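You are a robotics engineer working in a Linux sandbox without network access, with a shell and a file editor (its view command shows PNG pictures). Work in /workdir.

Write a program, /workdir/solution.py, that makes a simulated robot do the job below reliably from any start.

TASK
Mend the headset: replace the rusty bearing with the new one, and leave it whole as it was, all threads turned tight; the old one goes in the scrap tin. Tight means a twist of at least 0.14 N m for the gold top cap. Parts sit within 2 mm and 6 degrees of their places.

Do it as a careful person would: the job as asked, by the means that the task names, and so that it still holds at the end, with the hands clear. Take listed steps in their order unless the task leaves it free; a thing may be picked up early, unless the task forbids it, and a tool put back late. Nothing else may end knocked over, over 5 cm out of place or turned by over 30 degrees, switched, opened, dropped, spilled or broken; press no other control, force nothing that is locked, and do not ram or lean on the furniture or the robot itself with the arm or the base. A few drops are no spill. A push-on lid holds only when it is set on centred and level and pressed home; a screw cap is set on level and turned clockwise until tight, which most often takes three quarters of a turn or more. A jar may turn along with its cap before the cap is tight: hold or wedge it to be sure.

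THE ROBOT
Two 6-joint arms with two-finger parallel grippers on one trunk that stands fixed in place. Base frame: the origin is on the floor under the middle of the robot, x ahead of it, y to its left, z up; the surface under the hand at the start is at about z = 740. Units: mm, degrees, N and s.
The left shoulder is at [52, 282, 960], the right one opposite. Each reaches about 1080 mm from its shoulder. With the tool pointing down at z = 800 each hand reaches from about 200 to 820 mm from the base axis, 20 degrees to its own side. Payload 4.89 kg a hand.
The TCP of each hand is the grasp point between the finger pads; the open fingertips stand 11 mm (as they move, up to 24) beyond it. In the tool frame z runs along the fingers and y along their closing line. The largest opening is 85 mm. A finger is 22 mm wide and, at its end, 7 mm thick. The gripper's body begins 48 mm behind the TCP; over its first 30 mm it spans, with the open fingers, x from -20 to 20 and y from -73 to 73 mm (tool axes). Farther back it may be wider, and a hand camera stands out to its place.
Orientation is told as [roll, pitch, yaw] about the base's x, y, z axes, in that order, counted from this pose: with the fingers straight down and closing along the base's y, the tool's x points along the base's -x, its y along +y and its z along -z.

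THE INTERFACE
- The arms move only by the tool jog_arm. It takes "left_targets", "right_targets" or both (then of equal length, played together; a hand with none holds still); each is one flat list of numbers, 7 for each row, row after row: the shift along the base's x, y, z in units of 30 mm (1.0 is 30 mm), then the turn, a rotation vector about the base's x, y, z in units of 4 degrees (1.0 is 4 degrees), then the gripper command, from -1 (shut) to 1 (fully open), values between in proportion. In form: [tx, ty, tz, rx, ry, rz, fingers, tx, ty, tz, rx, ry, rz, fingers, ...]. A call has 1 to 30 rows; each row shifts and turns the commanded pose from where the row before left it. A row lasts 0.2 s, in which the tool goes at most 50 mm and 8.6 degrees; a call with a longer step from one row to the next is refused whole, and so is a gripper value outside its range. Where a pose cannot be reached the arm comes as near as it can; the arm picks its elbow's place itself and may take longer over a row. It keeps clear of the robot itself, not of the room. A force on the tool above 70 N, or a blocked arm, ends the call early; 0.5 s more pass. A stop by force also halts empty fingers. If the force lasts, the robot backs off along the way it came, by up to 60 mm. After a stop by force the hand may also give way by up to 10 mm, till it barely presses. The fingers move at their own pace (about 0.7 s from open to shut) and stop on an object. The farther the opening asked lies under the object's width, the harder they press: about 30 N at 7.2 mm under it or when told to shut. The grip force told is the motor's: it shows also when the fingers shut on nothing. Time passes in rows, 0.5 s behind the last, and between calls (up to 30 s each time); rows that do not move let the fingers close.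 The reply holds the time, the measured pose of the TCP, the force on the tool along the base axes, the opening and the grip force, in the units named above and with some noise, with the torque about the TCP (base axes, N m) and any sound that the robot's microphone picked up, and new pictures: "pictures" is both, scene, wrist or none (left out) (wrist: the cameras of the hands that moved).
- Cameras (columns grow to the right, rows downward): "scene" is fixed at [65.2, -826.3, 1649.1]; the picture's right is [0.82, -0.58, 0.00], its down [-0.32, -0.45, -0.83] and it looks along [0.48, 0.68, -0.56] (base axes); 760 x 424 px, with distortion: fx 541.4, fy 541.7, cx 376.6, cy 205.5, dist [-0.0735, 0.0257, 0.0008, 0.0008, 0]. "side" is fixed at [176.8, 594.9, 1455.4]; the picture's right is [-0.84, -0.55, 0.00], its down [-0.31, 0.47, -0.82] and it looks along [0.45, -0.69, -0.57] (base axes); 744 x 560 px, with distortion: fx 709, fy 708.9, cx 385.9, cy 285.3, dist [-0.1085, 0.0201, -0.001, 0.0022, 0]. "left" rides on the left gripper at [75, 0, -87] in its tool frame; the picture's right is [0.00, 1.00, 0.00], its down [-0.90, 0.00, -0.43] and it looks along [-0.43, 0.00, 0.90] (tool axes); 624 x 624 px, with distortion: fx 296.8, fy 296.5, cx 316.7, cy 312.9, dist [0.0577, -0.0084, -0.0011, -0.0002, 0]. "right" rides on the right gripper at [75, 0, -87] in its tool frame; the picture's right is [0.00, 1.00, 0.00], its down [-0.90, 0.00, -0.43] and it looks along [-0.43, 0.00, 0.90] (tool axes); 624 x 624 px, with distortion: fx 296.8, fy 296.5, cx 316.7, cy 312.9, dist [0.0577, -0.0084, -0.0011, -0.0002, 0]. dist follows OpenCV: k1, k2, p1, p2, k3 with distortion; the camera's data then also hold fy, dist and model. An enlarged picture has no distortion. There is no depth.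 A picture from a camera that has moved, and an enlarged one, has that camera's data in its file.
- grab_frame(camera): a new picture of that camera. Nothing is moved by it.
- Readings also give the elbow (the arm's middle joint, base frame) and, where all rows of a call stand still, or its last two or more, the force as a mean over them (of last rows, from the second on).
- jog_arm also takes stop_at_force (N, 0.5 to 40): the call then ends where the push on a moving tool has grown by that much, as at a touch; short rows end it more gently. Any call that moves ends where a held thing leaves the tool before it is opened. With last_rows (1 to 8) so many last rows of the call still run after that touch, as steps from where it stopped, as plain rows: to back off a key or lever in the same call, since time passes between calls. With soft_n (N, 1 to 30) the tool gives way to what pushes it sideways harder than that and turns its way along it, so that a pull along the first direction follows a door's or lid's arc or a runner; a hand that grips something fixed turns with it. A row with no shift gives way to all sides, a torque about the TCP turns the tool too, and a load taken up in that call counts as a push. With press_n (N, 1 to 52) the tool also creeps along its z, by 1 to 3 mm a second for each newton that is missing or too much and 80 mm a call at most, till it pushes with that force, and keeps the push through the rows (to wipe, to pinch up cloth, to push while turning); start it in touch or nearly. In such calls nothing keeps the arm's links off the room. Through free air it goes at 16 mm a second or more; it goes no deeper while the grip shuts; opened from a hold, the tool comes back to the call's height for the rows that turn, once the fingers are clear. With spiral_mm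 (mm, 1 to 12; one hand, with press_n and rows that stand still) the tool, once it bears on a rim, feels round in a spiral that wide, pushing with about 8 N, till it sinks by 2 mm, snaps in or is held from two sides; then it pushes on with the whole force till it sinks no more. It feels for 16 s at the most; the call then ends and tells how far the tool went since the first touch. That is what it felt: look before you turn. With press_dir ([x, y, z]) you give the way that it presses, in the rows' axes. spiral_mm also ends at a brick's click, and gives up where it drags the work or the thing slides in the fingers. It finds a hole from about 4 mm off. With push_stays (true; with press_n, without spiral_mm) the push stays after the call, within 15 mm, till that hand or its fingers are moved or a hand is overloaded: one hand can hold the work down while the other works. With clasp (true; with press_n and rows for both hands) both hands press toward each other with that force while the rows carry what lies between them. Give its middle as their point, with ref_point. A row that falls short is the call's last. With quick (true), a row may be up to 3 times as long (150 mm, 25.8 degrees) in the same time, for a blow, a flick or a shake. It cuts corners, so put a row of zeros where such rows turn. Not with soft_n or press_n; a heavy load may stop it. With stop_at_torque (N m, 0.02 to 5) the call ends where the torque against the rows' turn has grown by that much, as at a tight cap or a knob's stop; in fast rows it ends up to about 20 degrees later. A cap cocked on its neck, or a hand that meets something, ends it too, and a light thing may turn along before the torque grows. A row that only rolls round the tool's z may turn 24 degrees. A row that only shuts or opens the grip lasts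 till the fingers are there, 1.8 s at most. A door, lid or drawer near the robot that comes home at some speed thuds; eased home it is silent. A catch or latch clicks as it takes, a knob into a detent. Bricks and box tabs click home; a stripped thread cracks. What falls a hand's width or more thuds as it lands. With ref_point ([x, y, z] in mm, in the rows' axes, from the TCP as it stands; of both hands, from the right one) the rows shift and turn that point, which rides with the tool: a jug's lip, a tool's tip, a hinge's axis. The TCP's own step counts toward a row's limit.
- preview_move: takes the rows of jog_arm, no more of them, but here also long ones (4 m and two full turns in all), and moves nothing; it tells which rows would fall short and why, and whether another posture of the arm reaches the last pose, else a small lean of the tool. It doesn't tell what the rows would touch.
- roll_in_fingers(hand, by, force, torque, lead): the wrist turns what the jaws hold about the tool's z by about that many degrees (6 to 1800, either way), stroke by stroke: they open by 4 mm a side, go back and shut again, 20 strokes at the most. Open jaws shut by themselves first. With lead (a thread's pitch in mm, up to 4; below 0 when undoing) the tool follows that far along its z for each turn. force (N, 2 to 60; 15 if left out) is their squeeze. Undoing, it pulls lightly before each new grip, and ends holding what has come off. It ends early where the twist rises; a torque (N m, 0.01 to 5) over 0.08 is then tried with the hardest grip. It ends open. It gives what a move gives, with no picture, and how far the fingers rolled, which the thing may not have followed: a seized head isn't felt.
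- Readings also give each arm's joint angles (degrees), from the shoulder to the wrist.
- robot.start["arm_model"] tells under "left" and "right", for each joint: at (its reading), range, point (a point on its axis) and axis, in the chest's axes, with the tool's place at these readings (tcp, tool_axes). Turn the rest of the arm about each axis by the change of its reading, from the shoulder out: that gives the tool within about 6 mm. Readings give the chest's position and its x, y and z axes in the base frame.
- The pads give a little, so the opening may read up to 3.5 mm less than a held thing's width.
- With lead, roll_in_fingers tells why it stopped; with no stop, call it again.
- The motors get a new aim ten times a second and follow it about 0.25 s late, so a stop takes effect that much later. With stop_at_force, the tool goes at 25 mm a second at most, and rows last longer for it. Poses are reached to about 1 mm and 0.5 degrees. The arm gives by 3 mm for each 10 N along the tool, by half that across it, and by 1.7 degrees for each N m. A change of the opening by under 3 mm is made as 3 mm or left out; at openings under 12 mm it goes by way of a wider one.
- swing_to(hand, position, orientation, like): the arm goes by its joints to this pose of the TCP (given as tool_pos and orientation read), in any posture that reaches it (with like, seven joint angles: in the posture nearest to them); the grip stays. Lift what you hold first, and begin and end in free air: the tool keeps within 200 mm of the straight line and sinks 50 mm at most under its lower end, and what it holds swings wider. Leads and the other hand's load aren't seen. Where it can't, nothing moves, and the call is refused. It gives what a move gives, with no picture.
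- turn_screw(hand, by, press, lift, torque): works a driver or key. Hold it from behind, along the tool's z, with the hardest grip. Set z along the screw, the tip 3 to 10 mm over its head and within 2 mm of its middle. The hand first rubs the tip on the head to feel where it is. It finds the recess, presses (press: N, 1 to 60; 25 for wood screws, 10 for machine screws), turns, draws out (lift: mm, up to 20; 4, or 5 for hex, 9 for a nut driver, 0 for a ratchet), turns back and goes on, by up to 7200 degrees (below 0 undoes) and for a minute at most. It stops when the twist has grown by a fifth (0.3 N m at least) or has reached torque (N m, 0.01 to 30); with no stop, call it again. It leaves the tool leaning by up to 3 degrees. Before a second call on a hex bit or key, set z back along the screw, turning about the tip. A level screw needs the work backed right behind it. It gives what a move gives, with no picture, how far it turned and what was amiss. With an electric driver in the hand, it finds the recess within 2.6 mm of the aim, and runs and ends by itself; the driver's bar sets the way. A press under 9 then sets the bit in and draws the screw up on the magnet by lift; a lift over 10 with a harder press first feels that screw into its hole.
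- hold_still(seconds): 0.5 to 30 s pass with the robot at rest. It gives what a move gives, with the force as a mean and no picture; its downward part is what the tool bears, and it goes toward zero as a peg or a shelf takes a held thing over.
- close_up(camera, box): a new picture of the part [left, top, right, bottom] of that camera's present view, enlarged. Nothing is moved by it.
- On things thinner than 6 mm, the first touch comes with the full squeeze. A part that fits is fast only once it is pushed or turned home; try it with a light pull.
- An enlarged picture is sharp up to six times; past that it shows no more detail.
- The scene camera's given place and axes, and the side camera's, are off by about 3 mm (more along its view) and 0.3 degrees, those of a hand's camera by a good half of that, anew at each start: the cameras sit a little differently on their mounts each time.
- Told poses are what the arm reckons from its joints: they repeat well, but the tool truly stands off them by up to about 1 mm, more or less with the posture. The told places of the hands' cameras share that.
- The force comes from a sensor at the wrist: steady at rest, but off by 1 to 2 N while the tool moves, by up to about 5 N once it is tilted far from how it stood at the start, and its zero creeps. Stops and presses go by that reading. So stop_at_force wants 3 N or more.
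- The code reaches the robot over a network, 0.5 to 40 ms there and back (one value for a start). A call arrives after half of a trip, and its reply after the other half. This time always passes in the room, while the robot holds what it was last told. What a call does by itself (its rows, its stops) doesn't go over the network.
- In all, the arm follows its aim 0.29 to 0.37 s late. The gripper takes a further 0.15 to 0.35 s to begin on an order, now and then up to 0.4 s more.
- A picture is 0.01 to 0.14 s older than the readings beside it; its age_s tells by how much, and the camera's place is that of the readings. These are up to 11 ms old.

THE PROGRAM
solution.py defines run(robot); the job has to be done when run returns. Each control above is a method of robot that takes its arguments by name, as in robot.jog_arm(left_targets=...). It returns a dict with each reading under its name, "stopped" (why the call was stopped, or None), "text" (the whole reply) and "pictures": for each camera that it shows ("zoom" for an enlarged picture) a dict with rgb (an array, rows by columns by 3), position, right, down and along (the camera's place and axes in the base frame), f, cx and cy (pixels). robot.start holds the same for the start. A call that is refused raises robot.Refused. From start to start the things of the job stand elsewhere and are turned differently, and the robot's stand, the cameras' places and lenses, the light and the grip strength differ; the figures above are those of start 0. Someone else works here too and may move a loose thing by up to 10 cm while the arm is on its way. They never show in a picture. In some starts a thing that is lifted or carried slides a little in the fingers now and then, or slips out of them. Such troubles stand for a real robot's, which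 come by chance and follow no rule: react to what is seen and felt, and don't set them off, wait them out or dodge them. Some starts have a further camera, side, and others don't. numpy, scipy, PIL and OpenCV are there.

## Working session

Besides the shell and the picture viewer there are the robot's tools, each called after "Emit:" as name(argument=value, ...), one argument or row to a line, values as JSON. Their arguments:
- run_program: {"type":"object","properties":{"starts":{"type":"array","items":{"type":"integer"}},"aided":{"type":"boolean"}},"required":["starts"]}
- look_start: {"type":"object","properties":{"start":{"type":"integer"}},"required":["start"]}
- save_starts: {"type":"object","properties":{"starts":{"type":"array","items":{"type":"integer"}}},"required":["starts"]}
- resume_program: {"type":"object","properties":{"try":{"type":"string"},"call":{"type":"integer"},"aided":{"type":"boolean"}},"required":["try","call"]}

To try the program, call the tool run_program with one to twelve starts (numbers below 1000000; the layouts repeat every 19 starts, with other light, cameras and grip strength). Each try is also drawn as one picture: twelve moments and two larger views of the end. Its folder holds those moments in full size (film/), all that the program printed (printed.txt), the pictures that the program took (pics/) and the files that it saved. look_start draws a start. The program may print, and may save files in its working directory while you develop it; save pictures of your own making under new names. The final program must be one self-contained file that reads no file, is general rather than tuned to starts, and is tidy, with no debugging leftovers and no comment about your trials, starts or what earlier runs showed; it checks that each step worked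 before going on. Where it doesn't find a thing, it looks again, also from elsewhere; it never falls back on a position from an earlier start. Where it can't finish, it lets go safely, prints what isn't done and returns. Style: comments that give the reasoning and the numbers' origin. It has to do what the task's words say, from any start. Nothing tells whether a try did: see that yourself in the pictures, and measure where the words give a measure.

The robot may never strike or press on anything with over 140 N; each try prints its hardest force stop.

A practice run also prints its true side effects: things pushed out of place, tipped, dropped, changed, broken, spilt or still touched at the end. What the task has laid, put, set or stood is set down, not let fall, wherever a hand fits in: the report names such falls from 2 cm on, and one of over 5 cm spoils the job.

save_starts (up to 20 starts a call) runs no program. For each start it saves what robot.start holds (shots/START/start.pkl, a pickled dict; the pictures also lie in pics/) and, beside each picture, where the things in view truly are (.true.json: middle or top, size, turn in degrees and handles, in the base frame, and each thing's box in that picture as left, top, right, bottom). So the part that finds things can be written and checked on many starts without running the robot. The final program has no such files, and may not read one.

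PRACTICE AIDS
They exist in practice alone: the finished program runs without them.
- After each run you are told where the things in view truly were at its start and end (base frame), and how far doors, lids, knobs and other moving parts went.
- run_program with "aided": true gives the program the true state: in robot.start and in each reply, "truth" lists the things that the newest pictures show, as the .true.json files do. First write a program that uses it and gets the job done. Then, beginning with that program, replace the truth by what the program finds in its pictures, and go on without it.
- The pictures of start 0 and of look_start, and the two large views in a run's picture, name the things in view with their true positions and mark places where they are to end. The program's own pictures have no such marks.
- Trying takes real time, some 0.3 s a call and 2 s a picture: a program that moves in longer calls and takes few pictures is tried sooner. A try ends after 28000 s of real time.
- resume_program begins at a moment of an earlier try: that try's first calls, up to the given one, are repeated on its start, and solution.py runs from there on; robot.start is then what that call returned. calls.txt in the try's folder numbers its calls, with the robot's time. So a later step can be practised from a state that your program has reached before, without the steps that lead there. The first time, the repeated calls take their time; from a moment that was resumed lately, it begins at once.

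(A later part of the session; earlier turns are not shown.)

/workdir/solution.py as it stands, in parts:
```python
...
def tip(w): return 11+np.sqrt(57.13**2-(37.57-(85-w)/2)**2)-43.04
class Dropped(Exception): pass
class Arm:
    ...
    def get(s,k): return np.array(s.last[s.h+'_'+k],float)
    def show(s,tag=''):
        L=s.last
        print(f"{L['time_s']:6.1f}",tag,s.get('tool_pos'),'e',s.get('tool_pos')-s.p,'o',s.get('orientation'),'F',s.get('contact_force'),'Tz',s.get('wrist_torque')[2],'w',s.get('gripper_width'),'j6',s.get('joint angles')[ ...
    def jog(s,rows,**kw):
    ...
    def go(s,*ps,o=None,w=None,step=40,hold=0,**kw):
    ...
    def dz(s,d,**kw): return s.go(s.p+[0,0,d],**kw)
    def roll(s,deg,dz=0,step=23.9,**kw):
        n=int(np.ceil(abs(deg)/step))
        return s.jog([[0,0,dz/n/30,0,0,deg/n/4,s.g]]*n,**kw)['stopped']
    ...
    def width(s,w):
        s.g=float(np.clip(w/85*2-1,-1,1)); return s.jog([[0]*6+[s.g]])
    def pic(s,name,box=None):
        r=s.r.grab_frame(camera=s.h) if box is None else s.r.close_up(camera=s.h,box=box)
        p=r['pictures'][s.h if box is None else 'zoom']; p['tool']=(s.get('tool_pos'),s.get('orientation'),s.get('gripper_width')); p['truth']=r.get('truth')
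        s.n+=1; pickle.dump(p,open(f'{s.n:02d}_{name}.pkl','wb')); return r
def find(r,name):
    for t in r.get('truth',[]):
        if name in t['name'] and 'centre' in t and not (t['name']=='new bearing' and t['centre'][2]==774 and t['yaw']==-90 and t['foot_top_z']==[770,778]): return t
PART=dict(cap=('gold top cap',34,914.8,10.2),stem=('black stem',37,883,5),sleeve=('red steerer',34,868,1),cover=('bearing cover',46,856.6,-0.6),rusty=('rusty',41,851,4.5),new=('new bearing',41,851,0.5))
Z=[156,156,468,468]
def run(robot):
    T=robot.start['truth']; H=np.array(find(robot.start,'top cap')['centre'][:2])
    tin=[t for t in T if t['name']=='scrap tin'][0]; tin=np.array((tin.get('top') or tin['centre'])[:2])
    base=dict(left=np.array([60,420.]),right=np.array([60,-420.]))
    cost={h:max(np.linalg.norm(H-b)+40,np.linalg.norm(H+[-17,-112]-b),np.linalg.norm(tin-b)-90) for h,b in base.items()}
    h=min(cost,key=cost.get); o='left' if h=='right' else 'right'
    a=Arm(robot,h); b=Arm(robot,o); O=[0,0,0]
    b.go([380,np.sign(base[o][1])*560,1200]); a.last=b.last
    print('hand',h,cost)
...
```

```bash
cd /workdir; python3 - <<'E'
import pickle,cv2,numpy as np
ims=[]
for n in ['22_rusty_carried','23_rusty_put','24_tin','25_new_above']:
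    p=pickle.load(open(f'runs/009_start1/{n}.pkl','rb')); print(n,p['tool'],[ (t['name'],t.get('centre') or t.get('top'),t.get('yaw')) for t in p['truth'] if 'tin' in t['name']])
    ims.append(cv2.resize(p['rgb'][...,::-1],(480,480)))
cv2.imwrite('v/a.png',np.hstack(ims))
E
for s in 16 3 12; do echo == $s; sed -E "s/ e \[[^]]*\]//; s/ +/ /g" runs/009_start$s/printed.txt | grep -A40 "stem over" | cut -c1-150; done
```

```text
22_rusty_carried (array([ 895.3, -381.9,  778.2]), array([ 0.1, -0.3,  0.1]), array(41.5)) [('scrap tin', [895.0, -381.0, 744.0], 19.0), ('scrap tin', [895.0, -381.0, 754.0], 19.0)]
23_rusty_put (array([ 894.5, -382.3,  802.6]), array([ 0.1, -0.1,  0. ]), array(52.)) [('scrap tin', [895.0, -382.0, 777.0], 19.0), ('scrap tin', [895.0, -382.0, 787.0], 19.0)]
24_tin (array([ 895.1, -382.4,  843.4]), array([ 0.1, -0.2,  0. ]), array(52.)) [('scrap tin', [895.0, -382.0, 818.0], 19.0), ('scrap tin', [895.0, -382.0, 828.0], 19.0)]
25_new_above (array([ 887.6, -286.7,  816.7]), array([0.3, 0.1, 0.1]), array(54.1)) [('scrap tin', [888.0, -286.0, 791.0], 19.0), ('scrap tin', [888.0, -286.0, 801.0], 19.0)]
== 16
 stem over rel [-32.6 0.4 -8.5] abs [772.0, 25.0, 950.0] -90.0 0
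 228.0 over [804.6 24.6 958.5] o [ 0.2 0. -0.1] F [ 0.8 -0.5 -0.5] Tz 0.02 w 36.3 j6 18.8 
 231.1 slid on [805. 24.7 914.9] o [ 0.1 0. -0.1] F [-0.1 -0.6 2.8] Tz 0.03 w 36.3 j6 18.8 stopped in row 11 (left hand): the force on the tool change
 bottom 886.6
 stem fitted rel [-31.7 0. -63.8] abs [773.0, 25.0, 906.0] -90.0 1
 cap above rel [ 0.1 -0.2 -58.9] abs [665.0, -229.0, 750.0] -25.0 0
 242.5 shut cap [ 665. -229.1 774.1] o [ 0.1 0. -0.1] F [ 1. -0.5 0.4] Tz 0.03 w 34.3 j6 38.3 
 243.6 lifted [ 664.8 -229. 804.2] o [ 0.1 0.1 -0.1] F [ 0.9 -1.2 0.6] Tz 0.01 w 34.3 j6 38.3 
 cap held rel [ 0.2 0. -24.2] abs [665.0, -229.0, 780.0] -25.0 1
 cap over rel [ -0.4 0.5 -24.2] abs [805.0, 25.0, 940.0] -25.0 1
 246.9 over [805.4 24.5 964.2] o [ 0.1 0. -0.1] F [ 0.9 -0.5 0.2] Tz 0.03 w 34.3 j6 18.8 
 252.0 cap in [804.8 25.1 952.8] o [ 0. 0.2 146. ] F [1. 0.1 1.4] Tz 0.05 w 34.3 j6 164.8 stopped in row 8 (left hand): the force on the tool changed 
 257.9 screw 330 [804.7 24.8 951.9] o [ 0.1 0.2 176.4] F [ 1.6 -0.4 3.9] Tz 0.09 w 34.3 j6 -164.8 
 270.0 screw 660 [805. 24.8 949.8] o [ 0.1 0.1 176. ] F [ 0.8 -0.2 3. ] Tz 0.05 w 34.3 j6 -165.2 
 281.9 screw 990 [804.7 24.7 947.9] o [ 0.2 0. 176.3] F [ 1. -0.4 2.6] Tz 0.05 w 34.7 j6 -165.0 
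 292.5 screw 1200 [804.9 24.9 945.9] o [ 0.1 0. -64.4] F [ 1.4 -0.8 2. ] Tz -0.11 w 34.3 j6 -45.6 stopped in row 10 (left hand): the torque grew by th
 293.4 more [804.9 24.9 945.9] o [ 0.1 0. -66.2] F [ 0.6 -0.6 1.7] Tz 0.11 w 34.3 j6 -47.4 
 294.3 more [804.9 24.9 945.9] o [ 0.1 0. -69.2] F [ 0.9 -0.7 0.9] Tz 0.13 w 34.3 j6 -50.4 
 295.2 more [804.9 24.9 945.9] o [ 0.1 0. -72.2] F [1.6 0.1 0.7] Tz 0.12 w 34.3 j6 -53.4 
 296.1 more [805. 24.9 945.9] o [ 0.1 0. -75.2] F [ 0.3 -0.7 1.3] Tz 0.13 w 34.3 j6 -56.4 
 296.9 more [804.9 24.9 945.9] o [ 0.1 0. -78.3] F [-0.3 -0.3 0.8] Tz 0.15 w 34.3 j6 -59.5 
 297.8 more [805. 25. 946.] o [ 0.1 0.1 -81.3] F [ 1. -0.7 0.8] Tz 0.15 w 34.3 j6 -62.5 
cap {'name': 'gold top cap', 'centre': [805.0, 25.0, 925.0], 'size': [34.0, 34.0, 20.0], 'yaw': -16.0, 'tilt': 0, 'foot_top_z': [915.0, 935.0]}
stem {'name': 'short black stem', 'centre': [836.0, 31.0, 903.0], 'size': [40.0, 116.0, 40.0], 'yaw': 101.0, 'tilt': 1, 'foot_top_z': [881.0, 924.0]}
sleeve {'name': 'red steerer sleeve', 'centre': [805.0, 25.0, 875.0], 'size': [34.0, 34.0, 15.0], 'yaw': -99.0, 'tilt': 0, 'foot_top_z': [868.0, 883.0
cover {'name': 'black bearing cover', 'centre': [805.0, 25.0, 862.0], 'size': [46.0, 46.0, 12.0], 'yaw': -103.0, 'tilt': 0, 'foot_top_z': [857.0, 868.
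rusty {'name': 'rusty bearing', 'centre': [665.0, 13.0, 748.0], 'size': [41.0, 41.0, 8.0], 'yaw': -90.0, 'tilt': 0, 'foot_top_z': [744.0, 752.0]}
new {'name': 'new bearing', 'centre': [805.0, 25.0, 855.0], 'size': [41.0, 41.0, 8.0], 'yaw': -93.0, 'tilt': 0, 'foot_top_z': [851.0, 859.0]}
== 3
 stem over rel [-32.4 0.5 -8.9] abs [573.0, 226.0, 950.0] -90.0 0
 216.7 over [605.4 225.5 958.9] o [ 0.1 0. -0.1] F [ 0.3 -0.2 -0.7] Tz 0.0 w 36.8 j6 6.2 
 218.8 slid on [605.5 225.3 936. ] o [ 0.1 0. -0.1] F [-0.1 -0.4 -0.6] Tz -0.02 w 36.8 j6 6.2 stopped in row 8 (left hand): the force on the tool chan
 bottom 907.2
 stem fitted rel [-33. 1. -46.6] abs [572.0, 226.0, 924.0] -90.0 4
 cap above rel [ -0.4 2.1 -174.6] abs [523.0, 170.0, 741.0] -47.0 0
 228.5 shut cap [522. 166.2 904.5] o [ 6.4 -4. 1.4] F [-0.2 0.3 0.3] Tz 0.0 w 0.0 j6 19.0 
 229.5 DROP [522. 166.2 934.6] o [ 6.4 -4. 1.4] F [0.3 0.2 0.6] Tz -0.02 w 0.0 j6 19.0 
None
[]
 lost cap {'name': 'gold top cap', 'centre': [523.0, 170.0, 741.0], 'size': [34.0, 34.0, 20.0], 'yaw': -47.0, 'tilt': 0, 'foot_top_z': [732.0, 751.0]}
 cap above rel [ -1.1 2.7 -157.3] abs [523.0, 170.0, 741.0] -47.0 0
 239.7 shut cap [526. 166.9 891.8] o [ 4.9 -3.5 0.9] F [ 0. -0.4 0.8] Tz 0.0 w 0.0 j6 17.5 
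 240.7 DROP [525.9 166.9 921.7] o [ 4.8 -3.5 0.9] F [0.2 0.1 0.6] Tz 0.0 w 0.0 j6 17.5 
None
[]
 lost cap {'name': 'gold top cap', 'centre': [523.0, 170.0, 741.0], 'size': [34.0, 34.0, 20.0], 'yaw': -47.0, 'tilt': 0, 'foot_top_z': [732.0, 751.0]}
 cap above rel [ -2.6 2.5 -159.8] abs [523.0, 170.0, 741.0] -47.0 0
 252.1 shut cap [524.3 167.4 891.8] o [ 3.5 -3.6 0.7] F [ 0. -0.6 1. ] Tz 0.02 w 0.0 j6 16.6 
 253.1 DROP [524.3 167.4 922.1] o [ 3.5 -3.6 0.7] F [-0.2 0.1 0.3] Tz -0.01 w 0.0 j6 16.6 
None
[]
 lost cap {'name': 'gold top cap', 'centre': [523.0, 170.0, 741.0], 'size': [34.0, 34.0, 20.0], 'yaw': -47.0, 'tilt': 0, 'foot_top_z': [732.0, 751.0]}
 cap above rel [ -6. -2. -175.5] abs [523.0, 170.0, 741.0] -47.0 0
 267.7 shut cap [530. 169.4 901.1] o [ 3.4 -4.2 0.7] F [-3.9 -1.7 19.8] Tz 0.06 w 35.3 j6 16.2 
 269.1 DROP [526.8 168. 919. ] o [ 2.5 -2.9 0.4] F [-2.1 -2.8 -0.7] Tz -0.03 w 35.3 j6 15.6 stopped in row 2 (left hand): the held thing left the tool
stopped in row 2 (left hand): the held thing left the tool; the commanded pose is now the measured one
[]
 lost cap {'name': 'gold top cap', 'centre': [523.0, 170.0, 741.0], 'size': [34.0, 34.0, 20.0], 'yaw': -47.0, 'tilt': 0, 'foot_top_z': [732.0, 751.0]}
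 cap above rel [ -2.7 3.5 -123. ] abs [523.0, 170.0, 741.0] -47.0 0
 280.3 shut cap [528.4 164.1 860.8] o [ 0.7 -5.2 -0.1] F [-4.6 -6. 1.5] Tz -0.06 w 0.0 j6 14.8 
 281.3 DROP [530.4 165.7 890.5] o [ 0.5 -5. 0. ] F [-0.1 -0.7 0.4] Tz -0.01 w 0.0 j6 14.7 stopped in row 2 (left hand): the held thing left the tool; 
stopped in row 2 (left hand): the held thing left the tool; the commanded pose is now the measured one
[]
 lost cap {'name': 'gold top cap', 'centre': [523.0, 170.0, 741.0], 'size': [34.0, 34.0, 20.0], 'yaw': -47.0, 'tilt': 0, 'foot_top_z': [732.0, 751.0]}
 287.9 screw 183 [ 494.8 224.2 1050.9] o [ 0. 0. 176.7] F [-0.2 -0.6 0.9] Tz 0.01 w 85.0 j6 -175.3 
 301.7 screw 511 [ 604.5 225.1 1038.8] o [ -0.1 -0.1 178.3] F [-0.1 -0.4 1. ] Tz 0.02 w 0.0 j6 -175.4 
 313.6 screw 841 [ 605. 225. 1025.6] o [ -0.1 -0.1 178.4] F [-0.1 -0.3 1.7] Tz 0.01 w 0.0 j6 -175.2 
 325.4 screw 1171 [ 605.4 224.9 1015.2] o [ 0.1 0. 178.2] F [ 0.3 -0.6 1.5] Tz 0.0 w 0.0 j6 -175.5 
 339.4 screw 1336 [604.5 225.1 999.7] o [ -0.2 -0.1 -16.7] F [ 0. -0.1 0.4] Tz 0.01 w 0.0 j6 -10.5 
 345.7 screw 1501 [604.7 225.1 982.1] o [ 0. 0. 178.5] F [ 0. -0.5 1. ] Tz 0.0 w 0.0 j6 -175.2 
== 12
 stem over rel [-32.4 0. -9.1] abs [523.0, 75.0, 950.0] -90.0 0
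 212.6 over [555.4 75. 959.1] o [ 0. -0.1 0.1] F [ 0.1 -0.6 -1.5] Tz 0.0 w 36.3 j6 22.2 
 214.7 slid on [555.3 74.5 937.1] o [ 0.1 -0.2 0.1] F [ 0. -0.2 1.2] Tz 0.02 w 36.3 j6 22.2 stopped in row 8 (left hand): the force on the tool change
 bottom 908.3000000000001
 stem fitted rel [-32.8 -0.6 -44.6] abs [522.0, 75.0, 925.0] -89.0 5
 cap above rel [ -1.7 3.5 -167.3] abs [479.0, 17.0, 750.0] -11.0 180
 223.9 shut cap [481.5 12.2 908.3] o [ 4.5 -3.3 1.1] F [0. 0.4 0.3] Tz 0.01 w 0.0 j6 34.4 
 224.9 DROP [481.7 12. 937.8] o [ 4.5 -3.3 1.1] F [0.3 0.2 0. ] Tz 0.02 w 0.0 j6 34.4 
None
[]
 lost cap {'name': 'gold top cap', 'centre': [479.0, 17.0, 750.0], 'size': [34.0, 34.0, 20.0], 'yaw': -11.0, 'tilt': 180, 'foot_top_z': [740.0, 759.0]
Traceback (most recent call last):
 File "solution.py", line 141, in persist
 if not held: grab(k)
 ~~~~^^^
 File "solution.py", line 118, in grab
 else: a.dz(30,step=15)
 ~~~~^^^^^^^^^^^^
 File "solution.py", line 38, in dz
 def dz(s,d,**kw): return s.go(s.p+[0,0,d],**kw)
 ~~~~^^^^^^^^^^^^^^^^^^
 File "solution.py", line 35, in go
 s.jog(rows[:30],**kw); rows=rows[30:]
 ~~~~~^^^^^^^^^^^^^^^^
 File "solution.py", line 23, in jog
 s.show('DROP'); print(s.last['stopped']); print([l for l in s.last['text'].split('\n') if 'sound' in l or 'heard' in l]); s.held=None; raise Dropped(
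 ^^^^^^^^^^^^^^^
<run_path>.Dropped

During handling of the above exception, another exception occurred:

Traceback (most recent call last):
 File "solution.py", line 154, in run
 for k in ('new','cover','sleeve','stem','cap'): persist(k,fit)
 ~~~~~~~^^^^^^^
 File "solution.py", line 143, in persist
 except Dropped: lost(k); held=False
```

View /workdir/v/a.png

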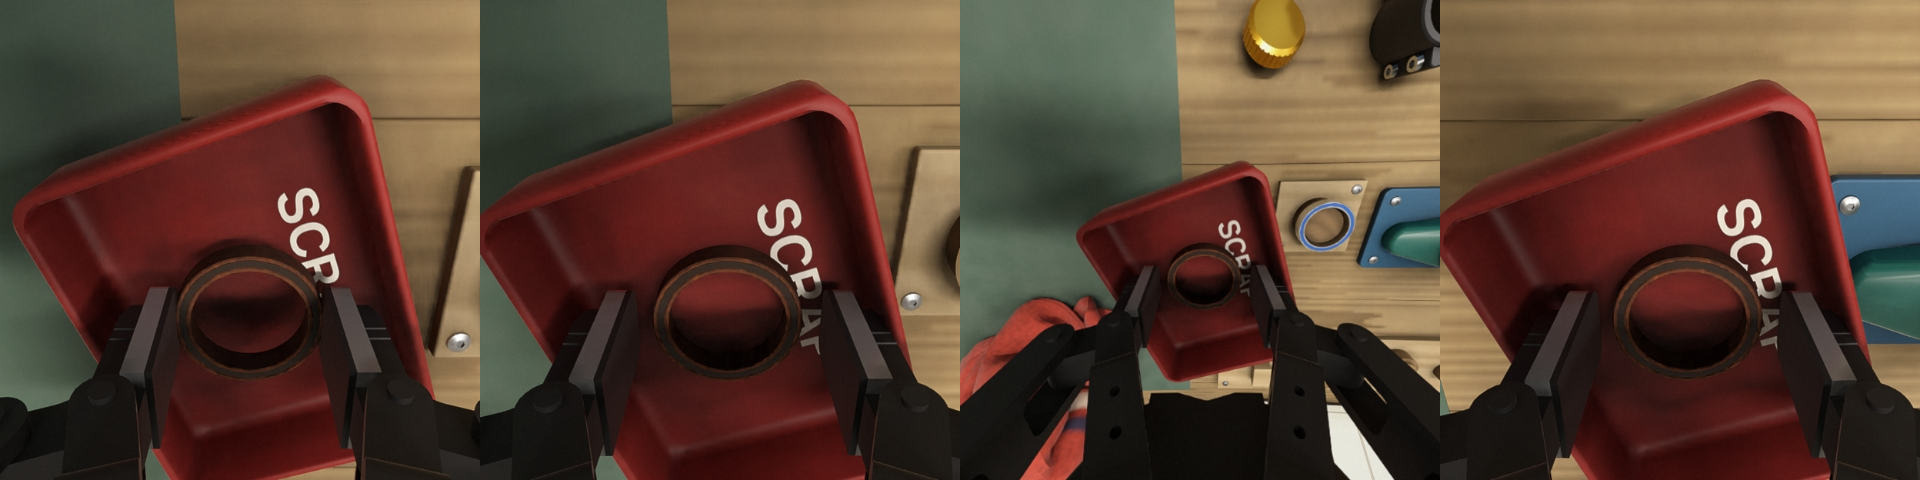

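```bash
cd /workdir; cat > pm.py <<'E'
import sys,pickle,cv2,numpy as np,glob
# usage: pm.py out cols size patterns...
out,cols,size=sys.argv[1],int(sys.argv[2]),int(sys.argv[3]); ims=[]
for pat in sys.argv[4:]:
  for f in sorted(glob.glob(pat)):
    p=pickle.load(open(f,'rb')); a=np.ascontiguousarray(p['rgb'][...,::-1]); h,w=a.shape[:2]; k=size/max(h,w)
    a=cv2.resize(a,(int(w*k),int(h*k)),interpolation=cv2.INTER_AREA)
    b=np.zeros((size,size,3),np.uint8); b[:a.shape[0],:a.shape[1]]=a
    cv2.putText(b,'/'.join(f.split('/')[-2:])[:-4],(4,14),0,0.45,(0,255,255),1); ims.append(b)
while len(ims)%cols: ims.append(ims[0]*0)
cv2.imwrite(out,np.vstack([np.hstack(ims[k:k+cols]) for k in range(0,len(ims),cols)]))
E
python3 pm.py v/a.png 4 480 'runs/009_start*/01_survey.pkl'
python3 pm.py v/b.png 5 390 'runs/009_start16/*_held.pkl' 'runs/009_start16/*_over.pkl' 'runs/009_start16/*_fitted.pkl'
```

```text
(no output)
```

View /workdir/v/a.png

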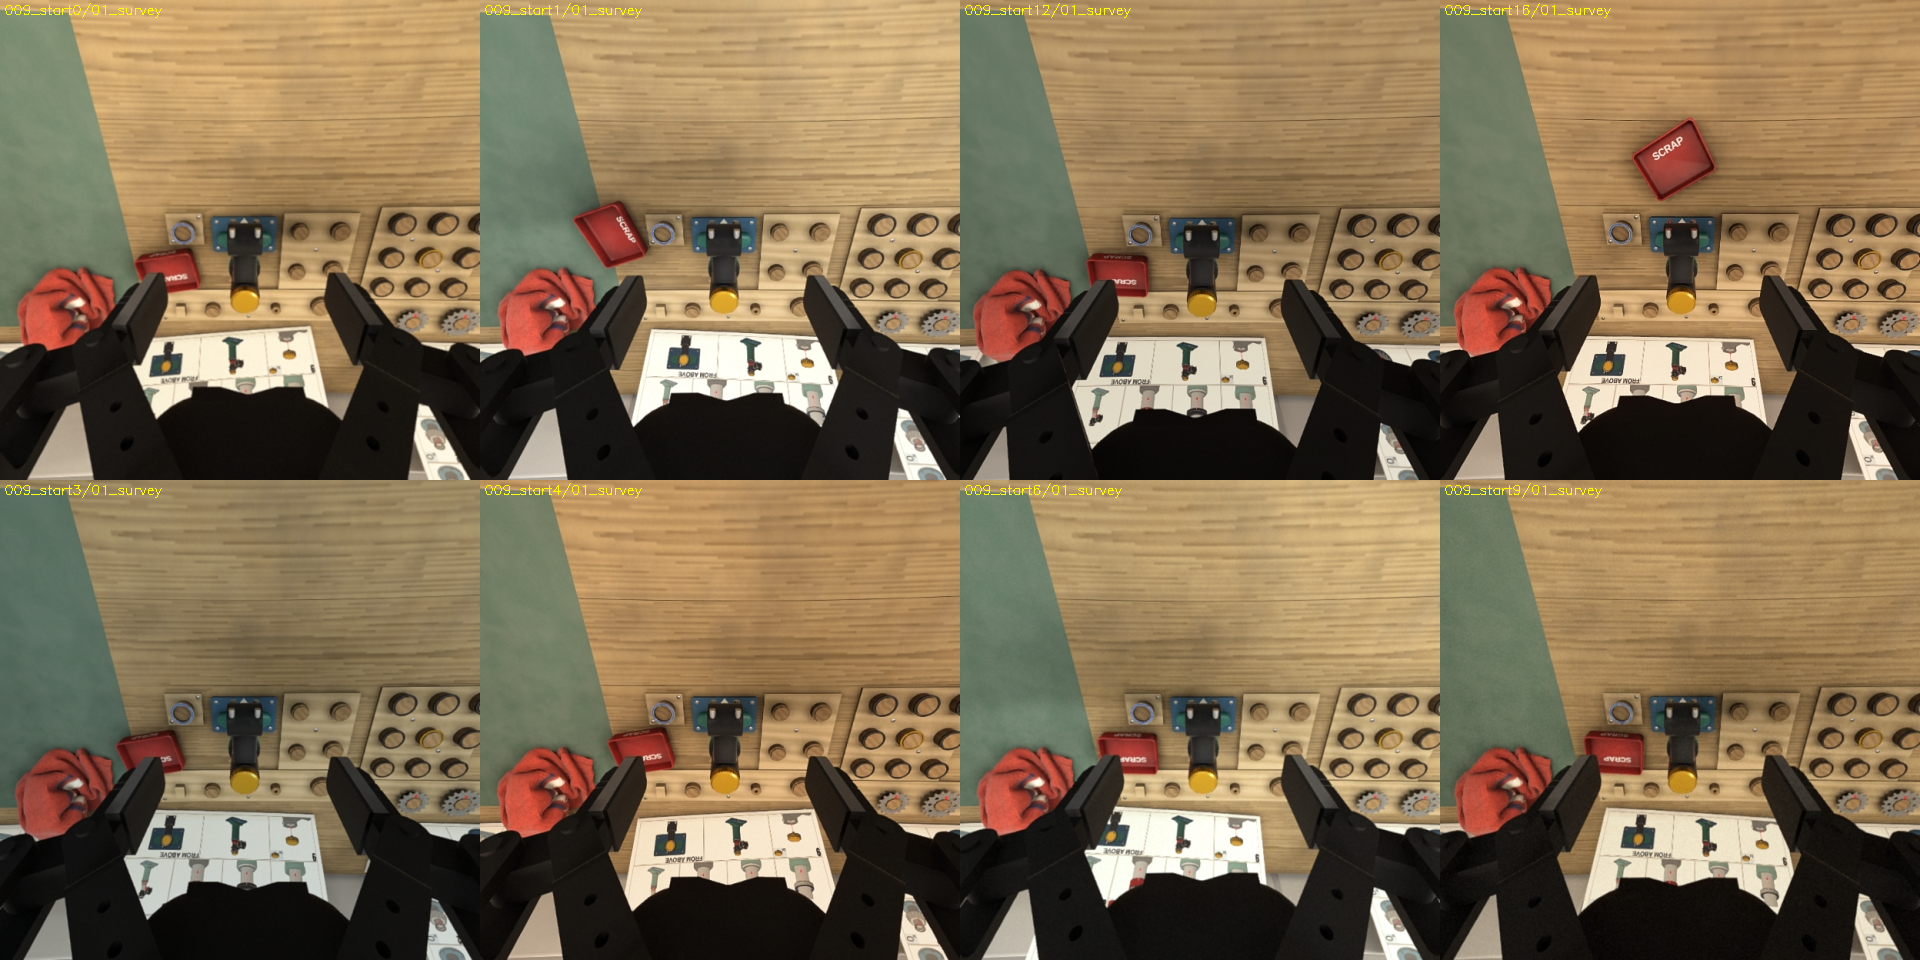

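View /workdir/v/b.png

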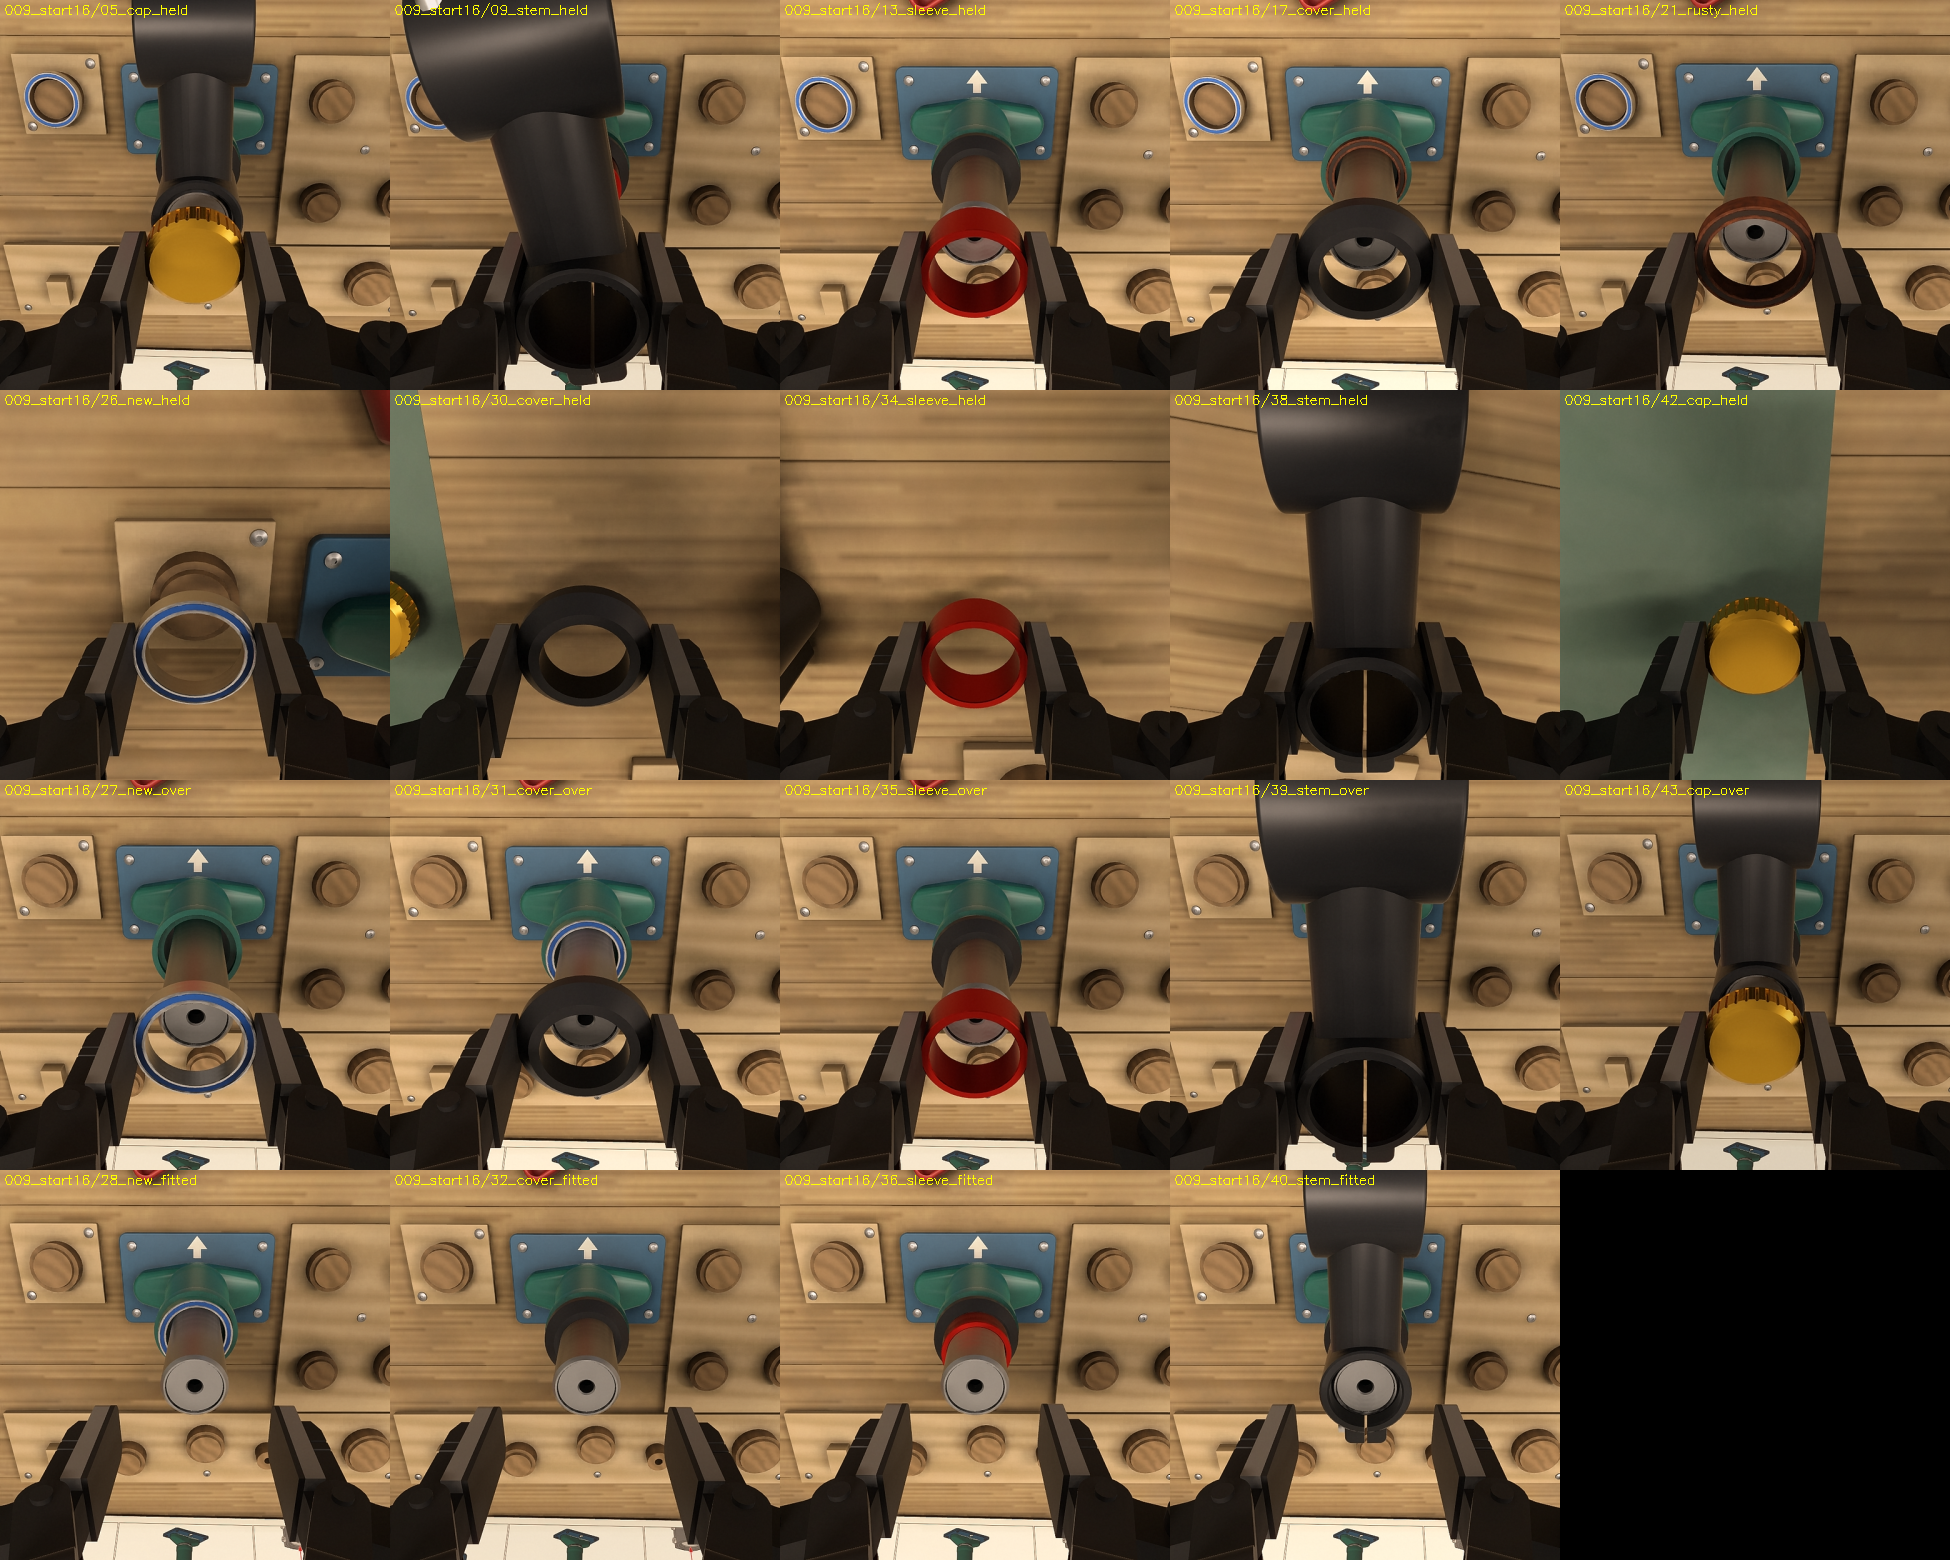

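```bash
cd /workdir; cp solution.py v1.py; python3 - <<'E'
src=open('v1.py').read()
head=src[:src.index('def run(robot):')].replace("flush=True)","file=LOG,flush=True)").replace("class Dropped","LOG=open('log.txt','w')\nclass Dropped")
body='''
def P(*a): print(*a,file=LOG,flush=True)
def run(robot):
    H=np.array(find(robot.start,'top cap')['centre'][:2]); mode={(605,25):'A',(655,-25):'B',(705,25):'C',(555,75):'D'}[(int(H[0]),int(H[1]))]
    a=Arm(robot,'right'); b=Arm(robot,'left'); O=[0,0,0]
    b.go([380,560,1200]); a.last=b.last
    def tr(tag,*ks):
        r=a.pic(tag,Z)
        for k in ks:
            t=find(r,PART[k][0]); P('     ',tag,k,t and (t['centre'],t['yaw'],t['tilt']))
    def to_j6(v): a.roll(a.get('joint angles')[-1]-v)
    a.go([*H,1060],[*H,975],o=O,w=46); to_j6(165); a.go([*H,950],step=20)
    n=2 if mode in 'AD' else 5
    for i in range(n):
        a.width(0)
        if i==0:
            for j in range(8): a.roll(4,0.01); a.show('undo')
            a.roll(298,298/360)
        else: a.roll(330,330/360)
        a.show('turned')
        if i==n-1: break
        a.width(44); a.roll(-330); a.go([*H,950+(i+1)*330/360])
    if mode in 'AD':
        tr('undone','cap','stem')
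        a.roll(-330,-330/360); a.show('redo'); a.width(44); a.roll(330); a.go([*H,951]); a.width(0); tr('re1','cap','stem')
        a.roll(-200,-200/360); a.show('200'); tr('re200','cap','stem')
        if mode=='D':
            a.width(44); a.roll(200); a.width(0)
            a.roll(-180,-.5,step=6,stop_at_torque=0.15); a.show('stop'); a.last=robot.hold_still(seconds=.5); a.show('still'); tr('stop','cap','stem')
        else: a.width(44); a.roll(200); a.width(0)
        for j in range(40):
            a.roll(-5,-5/360); a.show(f'{205+5*j}')
            if j%4==3: tr('t','cap','stem')
            if 'crack' in a.last['text']: P(a.last['text'])
            if abs(a.get('wrist_torque')[2])>0.8: break
        a.width(44); a.dz(25); tr('end','cap','stem','sleeve'); return
    a.dz(15); y=a.get('orientation')[2]; a.roll(-y if y>0 else -y-360)
    S=H+[-120,-130]; a.go([H[0],S[1],a.p[2]],[*S,785]); a.dz(-20,step=2,stop_at_force=3); a.width(46); a.dz(60); tr('cap','cap')
    for n,k in enumerate(('stem','sleeve','cover')):
        name,d,seat,g=PART[k]
        a.go([*a.p[:2],975],[*H,975],o=O,w=d+12); tr('above',k); z=seat+g+tip(d); a.go([*H,z+4],[*H,z],step=25); a.width(0); a.show('shut '+k); u=z-seat
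        a.go([*H,926+u],step=15); a.show('lifted')
        offs=[(0,0),(1,0),(-2,0),(3,0)] if mode=='B' else [(0,1),(0,-1.5),(0,2),(0,-3)]
        for off in offs:
            a.go([*(H+off),923+u]); P(k,off)
            for j in range(5):
                a.dz(-2); a.show('   ')
                if abs(a.get('contact_force')[2])>14: break
            tr('in',k)
            a.go([*a.p[:2],926+u],step=5)
        a.go([*(H+offs[-1]),922+u]); a.jog([[0]*6+[-1]]*3,press_n=10,spiral_mm=5); a.show('spiral'); P([l for l in a.last['text'].split('\\n') if 'spiral' in l or 'touch' in l]); tr('spiral',k)
        a.go([*a.p[:2],930+u],step=15)
        S=H+[-150,[0,85,-70][n]]; a.go([H[0]-70,H[1],a.p[2]],[*S,a.p[2]-50],[*S,748+u]); a.dz(-20,step=2,stop_at_force=3); a.width(d+12); a.dz(60)
'''
open('solution.py','w').write(head+body)
E
```

```text
(no output)
```

Emit:
run_program(
  starts=[13,2,5,10],
  aided=true,
)

```text
start 13: the program ran to its end; ended at 88 s after 84 calls; force stops 0; side effects: none; picture: runs/010_start13/film.png
truly, at the start (base frame, mm): green head tube middle [605.0, 25.0, 815.0], turned -90.0 degrees; new bearing middle [588.0, -87.0, 762.0], turned -90.0 degrees; black bearing cover middle [605.0, 25.0, 862.0], turned -90.0 degrees; red steerer sleeve middle [605.0, 25.0, 875.0], turned -90.0 degrees; short black stem middle [573.0, 25.0, 903.0], turned -90.0 degrees; gold top cap middle [605.0, 25.0, 924.0], turned -90.0 degrees; scrap tin top [679.0, -121.0, 744.0], turned -93.0 degrees
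truly, at the end (base frame, mm): green head tube middle [605.0, 25.0, 815.0], turned -90.0 degrees; new bearing middle [588.0, -87.0, 762.0], turned -90.0 degrees; black bearing cover middle [605.0, 25.0, 862.0], turned -90.0 degrees; red steerer sleeve middle [605.0, 25.0, 875.0], turned -90.0 degrees; short black stem middle [573.0, 26.0, 903.0], turned -91.0 degrees; gold top cap middle [605.0, 25.0, 924.0], turned -90.0 degrees; scrap tin top [679.0, -121.0, 744.0], turned -93.0 degrees; scrap tin middle [679.0, -121.0, 754.0], turned -93.0 degrees; black cog spacer middle [575.0, 310.0, 761.0], turned -90.0 degrees; black cog spacer middle [645.0, 310.0, 761.0], turned -90.0 degrees; headset leaflet middle [941.0, 22.0, 873.0], turned -90.0 degrees; black cog spacer middle [715.0, 310.0, 761.0], turned -90.0 degrees; red lockring middle [805.0, 310.0, 760.0], turned -90.0 degrees; black cog spacer middle [575.0, 380.0, 761.0], turned -90.0 degrees; gold base shim middle [645.0, 380.0, 761.0], turned -90.0 degrees; black cog spacer middle [715.0, 380.0, 761.0], turned -90.0 degrees

start 2: the program ran to its end; ended at 230 s after 176 calls; force stops 0; side effects: none; picture: runs/010_start2/film.png
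truly, at the start (base frame, mm): green head tube middle [655.0, -25.0, 815.0], turned -90.0 degrees; new bearing middle [638.0, -137.0, 762.0], turned -90.0 degrees; black bearing cover middle [655.0, -25.0, 862.0], turned -90.0 degrees; red steerer sleeve middle [655.0, -25.0, 875.0], turned -90.0 degrees; short black stem middle [623.0, -25.0, 903.0], turned -90.0 degrees; gold top cap middle [655.0, -25.0, 924.0], turned -90.0 degrees; scrap tin top [728.0, -212.0, 744.0], turned -92.0 degrees; black cog spacer middle [625.0, 260.0, 761.0], turned -90.0 degrees
truly, at the end (base frame, mm): crown race middle [655.0, -25.0, 771.0], turned -90.0 degrees; new bearing middle [655.0, -25.0, 774.0], turned -90.0 degrees; green head tube middle [655.0, -25.0, 815.0], turned -90.0 degrees; new bearing middle [638.0, -137.0, 762.0], turned -90.0 degrees; black bearing cover middle [504.0, -95.0, 746.0], turned -90.0 degrees; red steerer sleeve middle [506.0, 60.0, 747.0], turned -90.0 degrees; short black stem middle [474.0, -26.0, 760.0], turned -89.0 degrees; gold top cap middle [543.0, -155.0, 750.0], turned -68.0 degrees; rusty bearing middle [655.0, -25.0, 855.0], turned -90.0 degrees; scrap tin top [728.0, -212.0, 744.0], turned -92.0 degrees; scrap tin middle [728.0, -212.0, 754.0], turned -92.0 degrees; black cog spacer middle [625.0, 260.0, 761.0], turned -90.0 degrees; black cog spacer middle [695.0, 260.0, 761.0], turned -90.0 degrees; black cog spacer middle [765.0, 260.0, 761.0], turned -90.0 degrees; red junior jersey middle [823.0, -401.0, 772.0], its own corners (two of the hem, then the upper outer ends) [[744.0, -405.0, 741.0], [816.0, -397.0, 741.0], [872.0, -499.0, 741.0], [768.0, -324.0, 741.0]], the middle of its top edge [907.0, -423.0, 745.0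], 21% lying open; black cog spacer middle [625.0, 330.0, 761.0], turned -90.0 degrees

start 5: the program ran to its end; ended at 221 s after 176 calls; force stops 0; side effects: none; picture: runs/010_start5/film.png
truly, at the start (base frame, mm): green head tube middle [705.0, 25.0, 815.0], turned -90.0 degrees; new bearing middle [688.0, -87.0, 762.0], turned -90.0 degrees; black bearing cover middle [705.0, 25.0, 862.0], turned -90.0 degrees; red steerer sleeve middle [705.0, 25.0, 875.0], turned -90.0 degrees; short black stem middle [673.0, 25.0, 903.0], turned -90.0 degrees; gold top cap middle [705.0, 25.0, 924.0], turned -90.0 degrees; scrap tin top [631.0, -184.0, 744.0], turned -1.0 degrees; scrap tin middle [631.0, -184.0, 754.0], turned -1.0 degrees
truly, at the end (base frame, mm): crown race middle [705.0, 25.0, 771.0], turned -90.0 degrees; new bearing middle [705.0, 25.0, 774.0], turned -90.0 degrees; green head tube middle [705.0, 25.0, 815.0], turned -90.0 degrees; new bearing middle [688.0, -87.0, 762.0], turned -90.0 degrees; black bearing cover middle [555.0, -45.0, 746.0], turned -90.0 degrees; red steerer sleeve middle [555.0, 110.0, 747.0], turned -90.0 degrees; short black stem middle [523.0, 24.0, 760.0], turned -89.0 degrees; gold top cap middle [586.0, -105.0, 750.0], turned -72.0 degrees; rusty bearing middle [705.0, 25.0, 855.0], turned -90.0 degrees; scrap tin top [631.0, -184.0, 744.0], turned 0.0 degrees; scrap tin middle [631.0, -184.0, 754.0], turned 0.0 degrees; black cog spacer middle [675.0, 310.0, 761.0], turned -90.0 degrees; black cog spacer middle [745.0, 310.0, 761.0], turned -90.0 degrees; black cog spacer middle [815.0, 310.0, 761.0], turned -90.0 degrees; red junior jersey middle [873.0, -351.0, 772.0], its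 own corners (two of the hem, then the upper outer ends) [[794.0, -355.0, 741.0], [866.0, -347.0, 741.0], [922.0, -449.0, 741.0], [818.0, -274.0, 741.0]], the middle of its top edge [957.0, -373.0, 745.0], 21% lying open; black cog spacer middle [675.0, 380.0, 761.0], turned -90.0 degrees

start 10: the program ran to its end; ended at 92 s after 87 calls; force stops 0; side effects: none; picture: runs/010_start10/film.png
truly, at the start (base frame, mm): green head tube middle [555.0, 75.0, 815.0], turned -90.0 degrees; new bearing middle [538.0, -37.0, 762.0], turned -90.0 degrees; black bearing cover middle [555.0, 75.0, 862.0], turned -90.0 degrees; red steerer sleeve middle [555.0, 75.0, 875.0], turned -90.0 degrees; short black stem middle [523.0, 75.0, 903.0], turned -90.0 degrees; gold top cap middle [555.0, 75.0, 924.0], turned -90.0 degrees; scrap tin top [632.0, -90.0, 744.0], turned -96.0 degrees
truly, at the end (base frame, mm): green head tube middle [555.0, 75.0, 815.0], turned -90.0 degrees; new bearing middle [538.0, -37.0, 762.0], turned -90.0 degrees; black bearing cover middle [555.0, 75.0, 862.0], turned -90.0 degrees; red steerer sleeve middle [555.0, 75.0, 875.0], turned -90.0 degrees; short black stem middle [523.0, 75.0, 903.0], turned -91.0 degrees; gold top cap middle [555.0, 75.0, 924.0], turned -90.0 degrees; scrap tin top [632.0, -90.0, 744.0], turned -96.0 degrees; scrap tin middle [632.0, -90.0, 754.0], turned -96.0 degrees; black cog spacer middle [525.0, 360.0, 761.0], turned -90.0 degrees; black cog spacer middle [595.0, 360.0, 761.0], turned -90.0 degrees; headset leaflet middle [890.0, 15.0, 873.0], turned -94.0 degrees; black cog spacer middle [665.0, 360.0, 761.0], turned -90.0 degrees; red lockring middle [755.0, 360.0, 760.0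], turned -90.0 degrees; black cog spacer middle [525.0, 430.0, 761.0], turned -90.0 degrees; gold base shim middle [595.0, 430.0, 761.0], turned -90.0 degrees; black cog spacer middle [665.0, 430.0, 761.0], turned -90.0 degrees
```

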